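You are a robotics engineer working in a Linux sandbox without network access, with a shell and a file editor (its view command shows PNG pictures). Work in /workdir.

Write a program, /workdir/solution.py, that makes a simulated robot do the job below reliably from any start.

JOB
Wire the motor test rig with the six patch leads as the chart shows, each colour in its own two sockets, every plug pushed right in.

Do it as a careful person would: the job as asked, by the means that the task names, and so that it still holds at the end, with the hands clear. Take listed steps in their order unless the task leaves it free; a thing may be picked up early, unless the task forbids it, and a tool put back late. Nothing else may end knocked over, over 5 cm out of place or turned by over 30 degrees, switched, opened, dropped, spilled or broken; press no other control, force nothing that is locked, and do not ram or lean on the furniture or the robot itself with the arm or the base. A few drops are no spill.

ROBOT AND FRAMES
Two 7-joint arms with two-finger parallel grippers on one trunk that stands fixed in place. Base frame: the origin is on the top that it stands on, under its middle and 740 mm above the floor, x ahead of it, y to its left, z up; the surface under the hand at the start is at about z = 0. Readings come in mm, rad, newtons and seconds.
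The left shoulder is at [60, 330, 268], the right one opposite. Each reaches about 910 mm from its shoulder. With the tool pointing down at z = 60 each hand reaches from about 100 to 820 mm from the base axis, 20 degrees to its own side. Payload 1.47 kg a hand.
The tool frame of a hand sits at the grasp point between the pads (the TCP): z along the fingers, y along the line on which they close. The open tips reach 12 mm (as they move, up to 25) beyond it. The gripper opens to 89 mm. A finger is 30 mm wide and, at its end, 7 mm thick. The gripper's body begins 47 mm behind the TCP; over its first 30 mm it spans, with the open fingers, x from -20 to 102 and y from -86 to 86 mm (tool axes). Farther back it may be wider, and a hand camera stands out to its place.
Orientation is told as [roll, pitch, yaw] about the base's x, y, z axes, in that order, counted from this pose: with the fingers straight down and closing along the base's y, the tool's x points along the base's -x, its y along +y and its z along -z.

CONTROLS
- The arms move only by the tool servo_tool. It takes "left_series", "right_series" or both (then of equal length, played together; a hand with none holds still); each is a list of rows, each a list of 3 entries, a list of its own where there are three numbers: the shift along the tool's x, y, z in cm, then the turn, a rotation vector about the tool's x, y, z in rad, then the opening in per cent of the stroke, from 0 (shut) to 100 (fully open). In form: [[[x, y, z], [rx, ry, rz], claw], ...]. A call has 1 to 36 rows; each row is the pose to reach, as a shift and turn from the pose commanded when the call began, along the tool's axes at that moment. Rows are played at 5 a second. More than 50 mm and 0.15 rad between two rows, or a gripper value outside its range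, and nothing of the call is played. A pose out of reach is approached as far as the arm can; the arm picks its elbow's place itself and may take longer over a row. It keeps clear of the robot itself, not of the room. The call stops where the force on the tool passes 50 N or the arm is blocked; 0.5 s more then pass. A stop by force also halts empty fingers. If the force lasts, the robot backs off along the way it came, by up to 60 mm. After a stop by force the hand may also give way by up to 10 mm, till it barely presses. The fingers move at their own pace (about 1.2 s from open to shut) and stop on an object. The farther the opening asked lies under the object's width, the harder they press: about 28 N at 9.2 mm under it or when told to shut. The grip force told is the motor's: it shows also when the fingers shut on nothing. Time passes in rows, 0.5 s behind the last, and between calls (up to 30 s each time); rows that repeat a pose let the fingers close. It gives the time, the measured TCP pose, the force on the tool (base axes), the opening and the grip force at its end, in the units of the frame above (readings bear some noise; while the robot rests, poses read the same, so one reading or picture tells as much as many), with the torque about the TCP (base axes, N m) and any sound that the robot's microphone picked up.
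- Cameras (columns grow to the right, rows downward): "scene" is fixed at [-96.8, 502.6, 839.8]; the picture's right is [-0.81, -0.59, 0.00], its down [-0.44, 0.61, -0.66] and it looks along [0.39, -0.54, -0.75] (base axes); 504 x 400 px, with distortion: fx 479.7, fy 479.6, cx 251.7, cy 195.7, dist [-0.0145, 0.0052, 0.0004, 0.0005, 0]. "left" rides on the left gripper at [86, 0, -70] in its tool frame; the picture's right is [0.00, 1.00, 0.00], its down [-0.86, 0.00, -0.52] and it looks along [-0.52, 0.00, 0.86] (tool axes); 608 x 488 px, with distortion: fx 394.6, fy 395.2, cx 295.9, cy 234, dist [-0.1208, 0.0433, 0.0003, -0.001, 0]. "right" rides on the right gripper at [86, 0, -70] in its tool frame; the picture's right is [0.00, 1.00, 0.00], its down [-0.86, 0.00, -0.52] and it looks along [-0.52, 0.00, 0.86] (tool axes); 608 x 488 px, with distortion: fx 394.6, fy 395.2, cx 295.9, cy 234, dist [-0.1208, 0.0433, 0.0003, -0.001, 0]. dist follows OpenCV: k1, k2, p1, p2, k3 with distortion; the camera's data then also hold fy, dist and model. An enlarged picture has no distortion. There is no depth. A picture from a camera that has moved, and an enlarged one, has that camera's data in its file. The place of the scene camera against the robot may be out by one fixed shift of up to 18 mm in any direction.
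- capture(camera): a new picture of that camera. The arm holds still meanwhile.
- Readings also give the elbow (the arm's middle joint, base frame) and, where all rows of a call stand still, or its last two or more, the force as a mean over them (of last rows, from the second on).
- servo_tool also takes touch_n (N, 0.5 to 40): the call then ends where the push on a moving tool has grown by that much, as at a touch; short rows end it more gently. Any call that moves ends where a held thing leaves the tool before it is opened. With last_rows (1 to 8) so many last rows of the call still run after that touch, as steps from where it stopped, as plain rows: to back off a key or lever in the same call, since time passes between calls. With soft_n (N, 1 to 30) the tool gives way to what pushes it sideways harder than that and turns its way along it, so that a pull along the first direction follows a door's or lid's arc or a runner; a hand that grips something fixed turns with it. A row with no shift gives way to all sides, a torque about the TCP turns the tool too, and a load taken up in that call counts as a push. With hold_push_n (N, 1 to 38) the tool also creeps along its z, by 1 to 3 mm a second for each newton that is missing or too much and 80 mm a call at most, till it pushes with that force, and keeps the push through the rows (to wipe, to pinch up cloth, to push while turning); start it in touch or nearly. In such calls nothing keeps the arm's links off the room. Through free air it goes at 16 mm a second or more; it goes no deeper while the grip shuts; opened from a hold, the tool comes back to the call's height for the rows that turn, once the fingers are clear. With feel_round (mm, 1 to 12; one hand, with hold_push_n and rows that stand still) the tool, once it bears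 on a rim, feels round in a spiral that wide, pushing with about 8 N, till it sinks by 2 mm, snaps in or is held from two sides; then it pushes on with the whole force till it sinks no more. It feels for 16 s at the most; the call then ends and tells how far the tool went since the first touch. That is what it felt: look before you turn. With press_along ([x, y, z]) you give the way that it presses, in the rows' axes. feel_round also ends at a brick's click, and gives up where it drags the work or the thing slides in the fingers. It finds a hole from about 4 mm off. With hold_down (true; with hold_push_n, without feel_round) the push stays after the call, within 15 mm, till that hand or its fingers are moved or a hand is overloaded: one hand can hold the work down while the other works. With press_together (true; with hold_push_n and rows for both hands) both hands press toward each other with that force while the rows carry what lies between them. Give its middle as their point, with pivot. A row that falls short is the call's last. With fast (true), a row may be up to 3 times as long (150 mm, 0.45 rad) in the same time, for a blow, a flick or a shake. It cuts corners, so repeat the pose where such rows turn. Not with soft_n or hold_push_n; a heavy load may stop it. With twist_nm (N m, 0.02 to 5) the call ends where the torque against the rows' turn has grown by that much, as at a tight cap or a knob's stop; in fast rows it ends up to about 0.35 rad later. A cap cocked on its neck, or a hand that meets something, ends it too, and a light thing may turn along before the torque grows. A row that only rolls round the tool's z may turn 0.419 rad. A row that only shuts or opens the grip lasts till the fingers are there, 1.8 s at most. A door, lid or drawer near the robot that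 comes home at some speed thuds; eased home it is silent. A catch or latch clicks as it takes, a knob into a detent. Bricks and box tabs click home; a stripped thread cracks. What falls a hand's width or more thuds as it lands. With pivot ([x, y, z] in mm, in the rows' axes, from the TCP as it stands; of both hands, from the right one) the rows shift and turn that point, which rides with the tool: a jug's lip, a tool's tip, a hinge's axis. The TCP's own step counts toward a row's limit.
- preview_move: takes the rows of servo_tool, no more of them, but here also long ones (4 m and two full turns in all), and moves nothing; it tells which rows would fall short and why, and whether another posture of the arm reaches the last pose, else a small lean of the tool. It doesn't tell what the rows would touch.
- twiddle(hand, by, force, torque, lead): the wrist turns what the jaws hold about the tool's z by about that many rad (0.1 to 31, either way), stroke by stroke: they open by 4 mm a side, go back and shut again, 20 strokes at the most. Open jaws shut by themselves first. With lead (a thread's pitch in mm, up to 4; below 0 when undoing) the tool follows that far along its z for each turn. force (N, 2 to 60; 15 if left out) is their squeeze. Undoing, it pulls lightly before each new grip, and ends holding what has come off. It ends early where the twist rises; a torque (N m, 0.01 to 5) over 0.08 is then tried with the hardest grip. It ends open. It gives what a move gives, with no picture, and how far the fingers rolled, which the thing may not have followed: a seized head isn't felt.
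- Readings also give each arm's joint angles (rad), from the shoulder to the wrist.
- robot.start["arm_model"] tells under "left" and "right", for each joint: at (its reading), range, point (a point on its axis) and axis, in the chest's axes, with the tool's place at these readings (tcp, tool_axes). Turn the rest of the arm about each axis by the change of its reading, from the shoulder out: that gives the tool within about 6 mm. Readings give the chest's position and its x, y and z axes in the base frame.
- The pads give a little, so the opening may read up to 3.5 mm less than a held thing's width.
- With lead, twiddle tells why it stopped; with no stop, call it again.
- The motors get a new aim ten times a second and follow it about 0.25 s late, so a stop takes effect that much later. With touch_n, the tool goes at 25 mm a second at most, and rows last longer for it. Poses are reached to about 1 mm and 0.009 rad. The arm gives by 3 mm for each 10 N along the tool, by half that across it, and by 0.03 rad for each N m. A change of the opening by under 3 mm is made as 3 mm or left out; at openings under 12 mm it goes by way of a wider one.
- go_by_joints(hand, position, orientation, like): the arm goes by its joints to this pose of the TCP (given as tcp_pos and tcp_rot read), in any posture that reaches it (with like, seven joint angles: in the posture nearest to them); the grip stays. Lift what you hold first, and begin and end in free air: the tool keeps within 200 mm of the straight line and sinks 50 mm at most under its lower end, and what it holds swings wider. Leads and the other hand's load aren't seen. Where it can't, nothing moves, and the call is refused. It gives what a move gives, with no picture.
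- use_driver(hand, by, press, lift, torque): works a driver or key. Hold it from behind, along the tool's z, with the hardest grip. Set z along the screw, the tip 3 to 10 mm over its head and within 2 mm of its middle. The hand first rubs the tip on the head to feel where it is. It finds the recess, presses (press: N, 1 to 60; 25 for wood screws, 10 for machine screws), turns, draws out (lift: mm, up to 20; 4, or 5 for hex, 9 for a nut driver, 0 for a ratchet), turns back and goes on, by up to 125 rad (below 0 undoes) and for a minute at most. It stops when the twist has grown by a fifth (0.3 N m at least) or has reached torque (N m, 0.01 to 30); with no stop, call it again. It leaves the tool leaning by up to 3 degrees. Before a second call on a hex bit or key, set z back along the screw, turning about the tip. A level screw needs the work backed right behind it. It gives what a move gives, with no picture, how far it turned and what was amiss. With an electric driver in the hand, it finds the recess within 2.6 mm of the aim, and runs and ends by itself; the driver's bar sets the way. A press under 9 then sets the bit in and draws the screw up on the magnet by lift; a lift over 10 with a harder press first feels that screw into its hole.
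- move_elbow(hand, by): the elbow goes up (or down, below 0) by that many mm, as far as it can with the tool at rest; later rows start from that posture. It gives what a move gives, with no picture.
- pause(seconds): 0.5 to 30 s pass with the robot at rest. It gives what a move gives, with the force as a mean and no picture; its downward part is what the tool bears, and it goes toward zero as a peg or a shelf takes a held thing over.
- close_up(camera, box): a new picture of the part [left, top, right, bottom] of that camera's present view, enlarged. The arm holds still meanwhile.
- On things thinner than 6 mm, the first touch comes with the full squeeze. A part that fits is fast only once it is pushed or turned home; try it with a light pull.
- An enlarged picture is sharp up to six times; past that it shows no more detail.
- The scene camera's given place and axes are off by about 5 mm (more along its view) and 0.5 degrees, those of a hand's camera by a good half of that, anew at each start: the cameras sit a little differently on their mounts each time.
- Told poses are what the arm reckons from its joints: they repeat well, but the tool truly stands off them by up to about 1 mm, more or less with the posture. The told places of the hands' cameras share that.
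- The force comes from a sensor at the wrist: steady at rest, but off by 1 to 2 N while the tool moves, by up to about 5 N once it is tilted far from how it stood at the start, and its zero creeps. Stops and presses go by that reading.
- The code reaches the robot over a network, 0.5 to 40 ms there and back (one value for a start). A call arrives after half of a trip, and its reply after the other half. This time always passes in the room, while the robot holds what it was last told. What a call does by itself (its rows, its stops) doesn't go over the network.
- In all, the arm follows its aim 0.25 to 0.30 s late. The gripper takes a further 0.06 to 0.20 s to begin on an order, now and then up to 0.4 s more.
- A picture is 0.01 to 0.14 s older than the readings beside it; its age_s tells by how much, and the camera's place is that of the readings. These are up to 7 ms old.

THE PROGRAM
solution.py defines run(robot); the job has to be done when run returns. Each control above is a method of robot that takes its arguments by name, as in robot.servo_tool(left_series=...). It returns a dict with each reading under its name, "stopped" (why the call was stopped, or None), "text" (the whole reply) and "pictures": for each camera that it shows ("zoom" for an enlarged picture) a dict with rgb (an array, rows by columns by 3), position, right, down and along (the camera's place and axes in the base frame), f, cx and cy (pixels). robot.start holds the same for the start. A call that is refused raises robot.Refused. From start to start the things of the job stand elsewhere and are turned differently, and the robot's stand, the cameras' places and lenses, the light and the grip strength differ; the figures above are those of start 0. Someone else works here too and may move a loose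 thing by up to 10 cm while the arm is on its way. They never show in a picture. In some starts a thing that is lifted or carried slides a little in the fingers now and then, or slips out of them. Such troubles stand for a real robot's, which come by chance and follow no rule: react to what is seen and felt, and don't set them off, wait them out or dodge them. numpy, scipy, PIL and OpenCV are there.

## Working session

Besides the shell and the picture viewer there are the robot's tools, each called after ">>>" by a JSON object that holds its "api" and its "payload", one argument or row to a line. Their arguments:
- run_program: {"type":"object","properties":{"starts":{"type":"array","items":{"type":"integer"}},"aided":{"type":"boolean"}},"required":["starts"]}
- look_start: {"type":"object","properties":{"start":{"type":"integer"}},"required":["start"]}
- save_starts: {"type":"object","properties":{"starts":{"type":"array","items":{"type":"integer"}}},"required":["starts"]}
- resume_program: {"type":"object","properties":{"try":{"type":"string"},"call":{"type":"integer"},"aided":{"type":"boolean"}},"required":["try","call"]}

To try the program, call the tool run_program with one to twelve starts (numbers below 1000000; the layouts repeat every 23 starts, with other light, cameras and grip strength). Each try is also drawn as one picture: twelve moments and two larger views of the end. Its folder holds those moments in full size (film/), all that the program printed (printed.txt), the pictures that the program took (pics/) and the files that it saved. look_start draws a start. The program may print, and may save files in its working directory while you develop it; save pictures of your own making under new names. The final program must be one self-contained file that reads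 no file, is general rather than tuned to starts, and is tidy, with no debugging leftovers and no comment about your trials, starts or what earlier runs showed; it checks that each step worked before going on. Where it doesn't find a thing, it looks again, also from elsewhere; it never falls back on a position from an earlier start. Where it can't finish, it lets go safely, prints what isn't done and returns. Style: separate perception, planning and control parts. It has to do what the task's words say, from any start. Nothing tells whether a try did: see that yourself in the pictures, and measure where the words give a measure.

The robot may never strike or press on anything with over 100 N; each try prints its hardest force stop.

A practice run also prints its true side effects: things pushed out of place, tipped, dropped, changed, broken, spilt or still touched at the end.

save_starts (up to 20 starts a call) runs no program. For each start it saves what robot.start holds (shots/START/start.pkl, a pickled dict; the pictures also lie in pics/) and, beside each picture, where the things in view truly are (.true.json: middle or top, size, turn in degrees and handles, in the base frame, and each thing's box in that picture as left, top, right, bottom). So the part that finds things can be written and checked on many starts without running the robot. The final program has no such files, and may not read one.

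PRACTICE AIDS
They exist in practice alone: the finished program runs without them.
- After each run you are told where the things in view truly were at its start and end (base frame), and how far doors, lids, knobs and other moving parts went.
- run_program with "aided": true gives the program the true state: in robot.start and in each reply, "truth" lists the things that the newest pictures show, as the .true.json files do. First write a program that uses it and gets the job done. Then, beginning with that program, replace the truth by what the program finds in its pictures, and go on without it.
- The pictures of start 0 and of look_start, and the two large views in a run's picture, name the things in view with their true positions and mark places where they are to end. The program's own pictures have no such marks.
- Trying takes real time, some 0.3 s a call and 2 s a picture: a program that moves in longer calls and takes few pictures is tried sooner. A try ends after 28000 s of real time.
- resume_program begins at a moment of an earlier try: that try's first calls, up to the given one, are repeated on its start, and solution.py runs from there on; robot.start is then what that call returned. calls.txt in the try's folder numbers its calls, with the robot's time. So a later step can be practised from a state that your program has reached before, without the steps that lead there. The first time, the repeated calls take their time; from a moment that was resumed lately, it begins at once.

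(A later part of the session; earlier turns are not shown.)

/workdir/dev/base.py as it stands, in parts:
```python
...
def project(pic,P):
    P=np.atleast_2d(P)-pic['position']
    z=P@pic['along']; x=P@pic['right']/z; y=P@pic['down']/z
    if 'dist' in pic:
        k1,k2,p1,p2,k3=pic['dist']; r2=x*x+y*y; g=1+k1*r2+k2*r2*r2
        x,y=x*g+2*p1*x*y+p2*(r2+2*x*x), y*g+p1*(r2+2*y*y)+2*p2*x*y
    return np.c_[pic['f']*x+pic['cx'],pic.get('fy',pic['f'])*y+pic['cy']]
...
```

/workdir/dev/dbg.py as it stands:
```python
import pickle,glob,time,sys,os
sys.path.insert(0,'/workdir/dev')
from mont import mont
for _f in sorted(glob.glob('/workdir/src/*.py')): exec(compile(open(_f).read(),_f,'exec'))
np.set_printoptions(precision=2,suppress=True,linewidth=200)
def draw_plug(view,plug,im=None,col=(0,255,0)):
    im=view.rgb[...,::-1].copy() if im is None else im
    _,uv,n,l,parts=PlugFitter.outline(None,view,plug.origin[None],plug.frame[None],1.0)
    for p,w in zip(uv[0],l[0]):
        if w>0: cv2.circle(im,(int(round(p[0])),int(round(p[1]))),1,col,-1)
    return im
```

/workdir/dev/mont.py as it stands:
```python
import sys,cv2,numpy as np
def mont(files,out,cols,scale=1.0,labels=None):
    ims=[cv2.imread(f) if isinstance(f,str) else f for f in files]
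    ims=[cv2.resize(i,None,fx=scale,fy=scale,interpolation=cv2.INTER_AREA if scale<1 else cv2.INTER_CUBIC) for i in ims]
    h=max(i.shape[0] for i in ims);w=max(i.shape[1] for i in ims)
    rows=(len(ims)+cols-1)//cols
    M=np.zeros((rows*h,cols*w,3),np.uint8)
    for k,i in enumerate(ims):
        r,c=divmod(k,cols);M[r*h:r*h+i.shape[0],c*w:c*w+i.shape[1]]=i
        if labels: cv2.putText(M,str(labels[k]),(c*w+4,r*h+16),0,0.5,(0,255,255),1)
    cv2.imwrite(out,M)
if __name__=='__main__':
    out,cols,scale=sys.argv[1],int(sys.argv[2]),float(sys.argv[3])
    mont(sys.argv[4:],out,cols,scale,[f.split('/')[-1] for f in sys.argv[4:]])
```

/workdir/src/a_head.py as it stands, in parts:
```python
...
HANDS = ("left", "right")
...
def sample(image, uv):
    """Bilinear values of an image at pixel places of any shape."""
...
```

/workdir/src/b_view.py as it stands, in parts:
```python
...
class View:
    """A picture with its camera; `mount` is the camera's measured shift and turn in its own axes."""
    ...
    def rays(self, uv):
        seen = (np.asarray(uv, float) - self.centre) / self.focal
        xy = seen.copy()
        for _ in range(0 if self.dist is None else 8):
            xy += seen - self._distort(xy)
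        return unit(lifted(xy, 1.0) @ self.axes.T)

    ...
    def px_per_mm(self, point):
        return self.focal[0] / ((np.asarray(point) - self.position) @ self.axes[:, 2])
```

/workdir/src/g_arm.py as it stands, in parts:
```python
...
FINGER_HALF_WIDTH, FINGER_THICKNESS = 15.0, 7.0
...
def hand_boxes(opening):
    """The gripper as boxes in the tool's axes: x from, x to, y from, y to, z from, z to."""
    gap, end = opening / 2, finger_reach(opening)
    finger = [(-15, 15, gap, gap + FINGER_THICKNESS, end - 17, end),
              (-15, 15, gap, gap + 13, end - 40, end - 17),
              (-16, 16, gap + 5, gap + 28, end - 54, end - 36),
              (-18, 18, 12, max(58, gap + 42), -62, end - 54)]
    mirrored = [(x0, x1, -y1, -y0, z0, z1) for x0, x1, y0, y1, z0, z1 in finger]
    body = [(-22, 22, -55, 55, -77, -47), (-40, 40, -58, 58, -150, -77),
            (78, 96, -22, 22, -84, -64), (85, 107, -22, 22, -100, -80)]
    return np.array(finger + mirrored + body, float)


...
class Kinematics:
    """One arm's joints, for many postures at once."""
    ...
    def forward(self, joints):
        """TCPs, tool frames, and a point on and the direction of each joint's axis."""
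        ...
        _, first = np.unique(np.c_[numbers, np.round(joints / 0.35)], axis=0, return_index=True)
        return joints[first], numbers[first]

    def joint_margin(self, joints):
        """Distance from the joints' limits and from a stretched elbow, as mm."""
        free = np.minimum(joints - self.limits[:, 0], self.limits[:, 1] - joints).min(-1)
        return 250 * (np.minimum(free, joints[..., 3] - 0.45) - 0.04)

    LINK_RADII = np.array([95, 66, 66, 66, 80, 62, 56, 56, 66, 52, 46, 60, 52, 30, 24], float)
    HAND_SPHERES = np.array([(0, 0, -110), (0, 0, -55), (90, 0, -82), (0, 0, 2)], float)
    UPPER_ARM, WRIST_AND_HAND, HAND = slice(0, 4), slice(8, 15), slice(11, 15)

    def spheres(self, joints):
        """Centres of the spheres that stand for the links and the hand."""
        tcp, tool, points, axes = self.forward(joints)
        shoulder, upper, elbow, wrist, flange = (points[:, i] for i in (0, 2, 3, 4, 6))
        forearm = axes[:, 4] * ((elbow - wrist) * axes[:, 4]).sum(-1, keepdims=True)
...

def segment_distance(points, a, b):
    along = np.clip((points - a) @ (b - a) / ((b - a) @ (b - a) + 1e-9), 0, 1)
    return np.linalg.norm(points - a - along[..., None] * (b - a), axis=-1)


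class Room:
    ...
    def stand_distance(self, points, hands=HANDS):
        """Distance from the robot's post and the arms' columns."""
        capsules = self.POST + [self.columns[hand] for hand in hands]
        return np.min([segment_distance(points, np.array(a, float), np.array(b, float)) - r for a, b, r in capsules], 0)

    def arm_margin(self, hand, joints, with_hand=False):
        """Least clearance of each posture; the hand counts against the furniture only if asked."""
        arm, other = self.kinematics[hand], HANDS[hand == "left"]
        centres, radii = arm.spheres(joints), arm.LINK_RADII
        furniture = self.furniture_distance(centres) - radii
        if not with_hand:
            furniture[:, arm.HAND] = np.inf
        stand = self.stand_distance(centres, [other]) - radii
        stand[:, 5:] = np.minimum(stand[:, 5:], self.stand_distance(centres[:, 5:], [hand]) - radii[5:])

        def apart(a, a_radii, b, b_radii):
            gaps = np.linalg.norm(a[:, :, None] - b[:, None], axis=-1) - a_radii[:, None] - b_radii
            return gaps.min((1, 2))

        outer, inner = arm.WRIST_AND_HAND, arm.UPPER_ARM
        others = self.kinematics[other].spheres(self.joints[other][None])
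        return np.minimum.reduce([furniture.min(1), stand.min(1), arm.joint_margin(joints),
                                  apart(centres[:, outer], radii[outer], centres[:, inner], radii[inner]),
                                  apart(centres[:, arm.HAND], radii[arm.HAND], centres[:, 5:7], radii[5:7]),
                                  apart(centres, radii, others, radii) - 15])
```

```bash
cd /workdir && cat > dev/t.py <<'E'
exec(open('/workdir/dev/dbg.py').read())
log=pickle.load(open('runs/021_start14/log.pkl','rb')); st=pickle.load(open('shots/14/start.pkl','rb'))
K=Kinematics(st,'right'); ims=[]
for e in log:
    v=View(list(e['pictures'].values())[0]); im=v.rgb[...,::-1].copy()
    if 'left' in e['pictures']:
        c=K.spheres(e['q'][None])[0]
        for p,r in zip(c,K.LINK_RADII):
            u=v.project(p); cv2.circle(im,tuple(np.round(u).astype(int)),int(r*v.px_per_mm(p)),(0,255,0),1)
    else:
        P,R=e['pose']
        for bx in hand_boxes(e['open']):
            cs=np.array(list(itertools.product(bx[0:2],bx[2:4],bx[4:6])))
            u=v.project(cs@R.T+P)
            for i in range(8):
                for j in range(i):
                    if bin(i^j).count('1')==1: cv2.line(im,tuple(np.round(u[i]).astype(int)),tuple(np.round(u[j]).astype(int)),(0,255,0),1)
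    ims.append(im); print(im.shape)
mont(ims,'view/a.png',2,1.3)
E
python3 dev/t.py
```

```text
(488, 608, 3)
(488, 608, 3)
(486, 608, 3)
(486, 608, 3)
```

View /workdir/view/a.png

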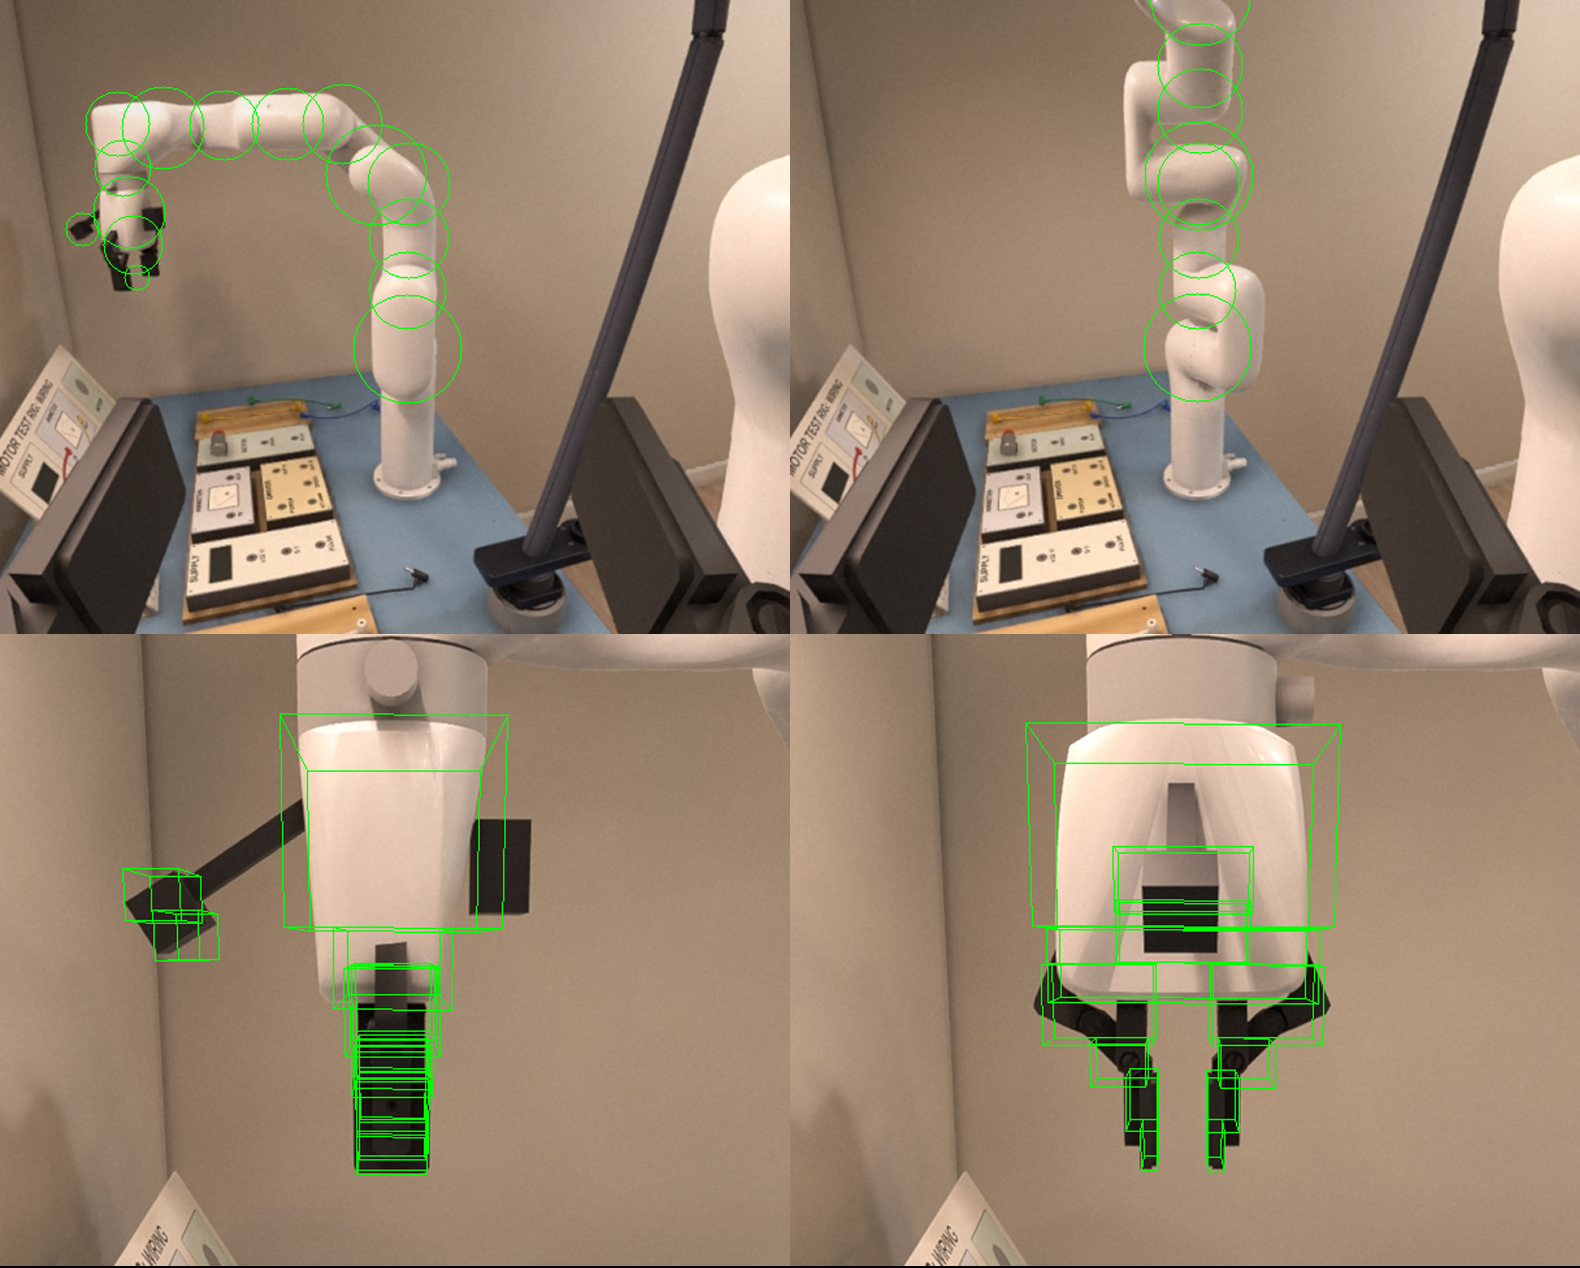

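```bash
cd /workdir && cat > dev/t.py <<'E'
exec(open('/workdir/dev/dbg.py').read())
log=pickle.load(open('runs/021_start14/log.pkl','rb')); st=pickle.load(open('shots/14/start.pkl','rb'))
ims=[]
for e,ax in zip(log[2:],(0,1)):
    v=View(list(e['pictures'].values())[0]); P,R=e['pose']; print(e['open'],(v.position-P)@R)
    a=np.arange(-75,120,0.2) if ax==0 else np.arange(-75,75,0.2); z=np.arange(-190,35,0.2)
    A,Z=np.meshgrid(a,z); L=np.zeros(A.shape+(3,)); L[...,ax]=A; L[...,2]=Z
    im=sample(v.rgb,v.project(L@R.T+P))[...,::-1].copy(); im=(255*(im/255.)**0.6).astype(np.uint8)
    for k in range(-70,120,10):
        c=int((k-a[0])*5); cv2.line(im,(c,0),(c,2000),(0,200,0) if k%50 else (0,0,255),1)
    for k in range(-190,35,10):
        r=int((k-z[0])*5); cv2.line(im,(0,r),(2000,r),(0,200,0) if k%50 else (0,0,255),1)
    ims.append(im)
cv2.imwrite('view/a.png',np.hstack(ims))
K=Kinematics(st,'right')
t,R,pts,axs=K.forward(log[1]['q'][None]); print(pts[0],axs[0]); t,R,pts,axs=K.forward(log[0]['q'][None]); print(pts[0],axs[0])
v=View(log[1]['pictures']['left']); print(v.position,[v.px_per_mm(p) for p in K.forward(log[1]['q'][None])[2][0]],v.project(K.forward(log[1]['q'][None])[2][0])*1.3+[790,0])
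E
python3 dev/t.py
```

```text
21.6 [  -0.57 -430.3   -70.6 ]
21.6 [430.38   0.05 -68.28]
[[  59.9  -330.1   268.1 ]
 [  59.9  -330.1   268.1 ]
 [  59.08 -330.48  561.18]
 [  76.48 -280.91  561.2 ]
 [ 149.37  -72.17  833.92]
 [ 149.37  -72.17  833.92]
 [ 189.62   43.14  850.44]] [[ 0.    0.    1.  ]
 [-0.4   0.92  0.  ]
 [-0.   -0.    1.  ]
 [-0.94  0.33 -0.  ]
 [ 0.26  0.74  0.62]
 [-0.94  0.33  0.  ]
 [ 0.28  0.81 -0.51]]
[[  59.9  -330.1   268.1 ]
 [  59.9  -330.1   268.1 ]
 [  59.07 -329.76  561.18]
 [ 108.7  -346.97  561.25]
 [ 431.9  -459.41  639.76]
 [ 431.9  -459.41  639.76]
 [ 503.82 -484.79  542.95]] [[ 0.    0.    1.  ]
 [ 0.4   0.91  0.  ]
 [-0.    0.    1.  ]
 [ 0.33  0.94 -0.  ]
 [ 0.94 -0.33  0.  ]
 [ 0.33  0.94 -0.  ]
 [ 0.   -0.   -1.  ]]
[329.7 450.3 600.7] [np.float64(0.44526450740257706), np.float64(0.44526450740257706), np.float64(0.49289975776307293), np.float64(0.5258389566496915), np.float64(0.8594728623042658), np.float64(0.8594728623042658), np.float64(1.168596160936175)] [[1196.43  347.71]
 [1196.43  347.71]
 [1198.51  173.64]
 [1198.35  175.36]
 [1199.13  -99.19]
 [1199.13  -99.19]
 [1198.99 -205.33]]
```

View /workdir/view/a.png

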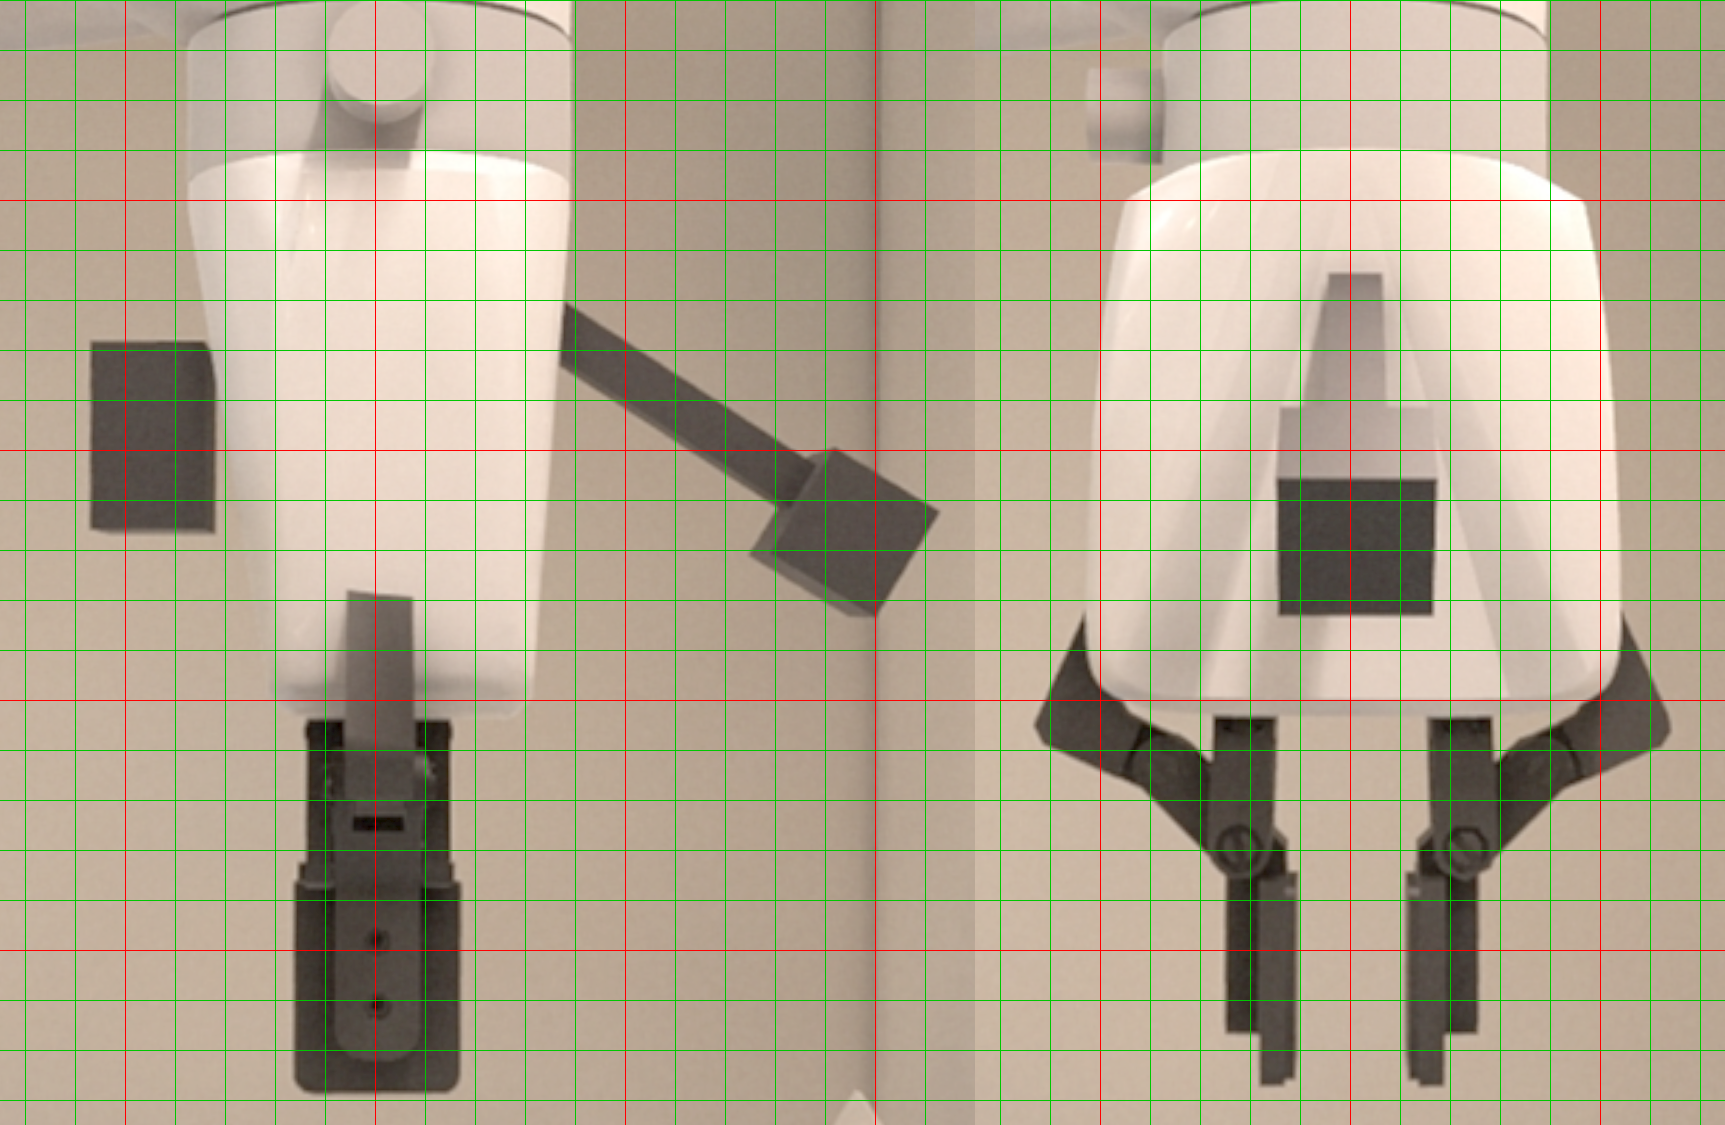

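```bash
cd /workdir && python3 - <<'E'
import re
s=open('src/g_arm.py').read()
a=s.index('    finger = [(-15'); b=s.index('    return np.array(finger + mirrored')
s=s[:a]+'''    finger = [(-15, 15, gap, gap + FINGER_THICKNESS, end - 39, end),
              (-8, 8, gap, gap + 13.5, end - 39, end - 9),
              (-14, 14, gap + 3, gap + 19, -47, end - 39),
              (-7, 7, gap + 15, gap + 32, -47, end - 48),
              (-7, 7, gap + 30, 0.68 * gap + 56, -62, -36)]
    mirrored = [(x0, x1, -y1, -y0, z0, z1) for x0, x1, y0, y1, z0, z1 in finger]
    body = [(-22, 31, -54, 54, -77, -47), (-36, 37, -54, 54, -160, -77), (-56, -30, -30, 30, -121, -83),
            (74, 97, -13, 13, -88, -65), (85, 109, -13, 13, -100, -78)]
'''+s[b:]
a=s.index('    LINK_RADII ='); b=s.index('def segment_distance')
s=s[:a]+'''    LINK_RADII = np.array([66, 66, 62, 56, 60, 62, 58, 56, 56, 50, 48, 50, 58, 50, 46, 62, 54, 30, 24], float)
    HAND_SPHERES = np.array([(0, 0, -110), (0, 0, -55), (90, 0, -82), (0, 0, 2)], float)
    UPPER_ARM, FOREARM, WRIST_AND_HAND, HAND = slice(0, 5), slice(8, 10), slice(11, 19), slice(15, 19)

    def spheres(self, joints):
        """Centres of the spheres that stand for the links, their side housings and the hand."""
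        tcp, tool, points, axes = self.forward(joints)
        shoulder, upper, elbow, wrist, flange = (points[:, i] for i in (0, 2, 3, 4, 6))
        rise, forearm = upper - shoulder, axes[:, 4] * ((elbow - wrist) * axes[:, 4]).sum(-1, keepdims=True)
        links = [shoulder, shoulder + 65 * axes[:, 1], shoulder + 0.3 * rise + 55 * axes[:, 1],
                 shoulder + 0.45 * rise, shoulder + 0.8 * rise, elbow + 18 * axes[:, 3], elbow - 55 * axes[:, 3],
                 wrist + 0.8 * forearm - 55 * axes[:, 3], wrist + 0.78 * forearm, wrist + 0.55 * forearm,
                 wrist + 0.3 * forearm - 20 * axes[:, 5], wrist - 55 * axes[:, 5], wrist,
                 flange - 105 * tool[:, :, 2], flange - 35 * tool[:, :, 2]]
        return np.concatenate([np.stack(links, 1), self.HAND_SPHERES @ tool.swapaxes(1, 2) + tcp[:, None]], 1)


'''+s[b:]
s=s.replace('''apart(centres[:, arm.HAND], radii[arm.HAND], centres[:, 5:7], radii[5:7]),''','''apart(centres[:, arm.HAND], radii[arm.HAND], centres[:, arm.FOREARM], radii[arm.FOREARM]),''')
s=s.replace("stand[:, 5:] = np.minimum(stand[:, 5:], self.stand_distance(centres[:, 5:], [hand]) - radii[5:])","stand[:, 8:] = np.minimum(stand[:, 8:], self.stand_distance(centres[:, 8:], [hand]) - radii[8:])")
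open('src/g_arm.py','w').write(s)
E
cat > dev/t.py <<'E'
exec(open('/workdir/dev/dbg.py').read())
log=pickle.load(open('runs/021_start14/log.pkl','rb')); st=pickle.load(open('shots/14/start.pkl','rb'))
ims=[]
def draw(v,K,q,im):
    for p,r in zip(K.spheres(np.array(q)[None])[0],K.LINK_RADII):
        if (p-v.position)@v.axes[:,2]>150: cv2.circle(im,tuple(np.round(v.project(p)).astype(int)),int(r*v.px_per_mm(p)),(0,255,0),1)
for e in log[:2]:
    v=View(e['pictures']['left']); im=v.rgb[...,::-1].copy(); draw(v,Kinematics(st,'right'),e['q'],im); ims.append(im)
for uv in [(545,545),(710,40),(705,0),(475,560),(485,585),(590,530),(520,610)]:
    r=v.rays(np.array(uv)/1.3); print(uv,v.position-r*v.position[1]/r[1])
for n in (14,0):
    st=pickle.load(open(f'shots/{n}/start.pkl','rb')); v=View(st['pictures']['scene']); im=v.rgb[...,::-1].copy()
    for h in HANDS: draw(v,Kinematics(st,h),st[h+'_joint angles'],im)
    ims.append(im)
mont(ims,'view/a.png',2,1.1)
for h in HANDS:
    K=Kinematics(st,h); print(K.sense,K.limits.T); print(K.forward(np.zeros((1,7)))[3][0])
E
python3 dev/t.py
```

```text
(545, 545) [-24.42  -0.   102.88]
(710, 40) [-169.01    0.    719.81]
(705, 0) [-154.85    0.    757.7 ]
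(475, 560) [ 78.6    0.   108.97]
(485, 585) [60.66  0.   60.79]
(590, 530) [-95.7    0.   107.32]
(520, 610) [ 1.02  0.   -5.91]
-1.0 [[-3.05 -2.02 -3.05 -0.05 -3.05 -1.66 -3.05]
 [ 3.05  2.06  3.05  3.16  3.05  3.11  3.05]]
[[ 0.  0. -1.]
 [ 0.  1.  0.]
 [ 0. -0. -1.]
 [ 0.  1.  0.]
 [ 0.  0. -1.]
 [ 0.  1.  0.]
 [-0.  0. -1.]]
1.0 [[-3.05 -2.02 -3.05 -0.05 -3.05 -1.66 -3.05]
 [ 3.05  2.06  3.05  3.16  3.05  3.11  3.05]]
[[0. 0. 1.]
 [0. 1. 0.]
 [0. 0. 1.]
 [0. 1. 0.]
 [0. 0. 1.]
 [0. 1. 0.]
 [0. 0. 1.]]
```

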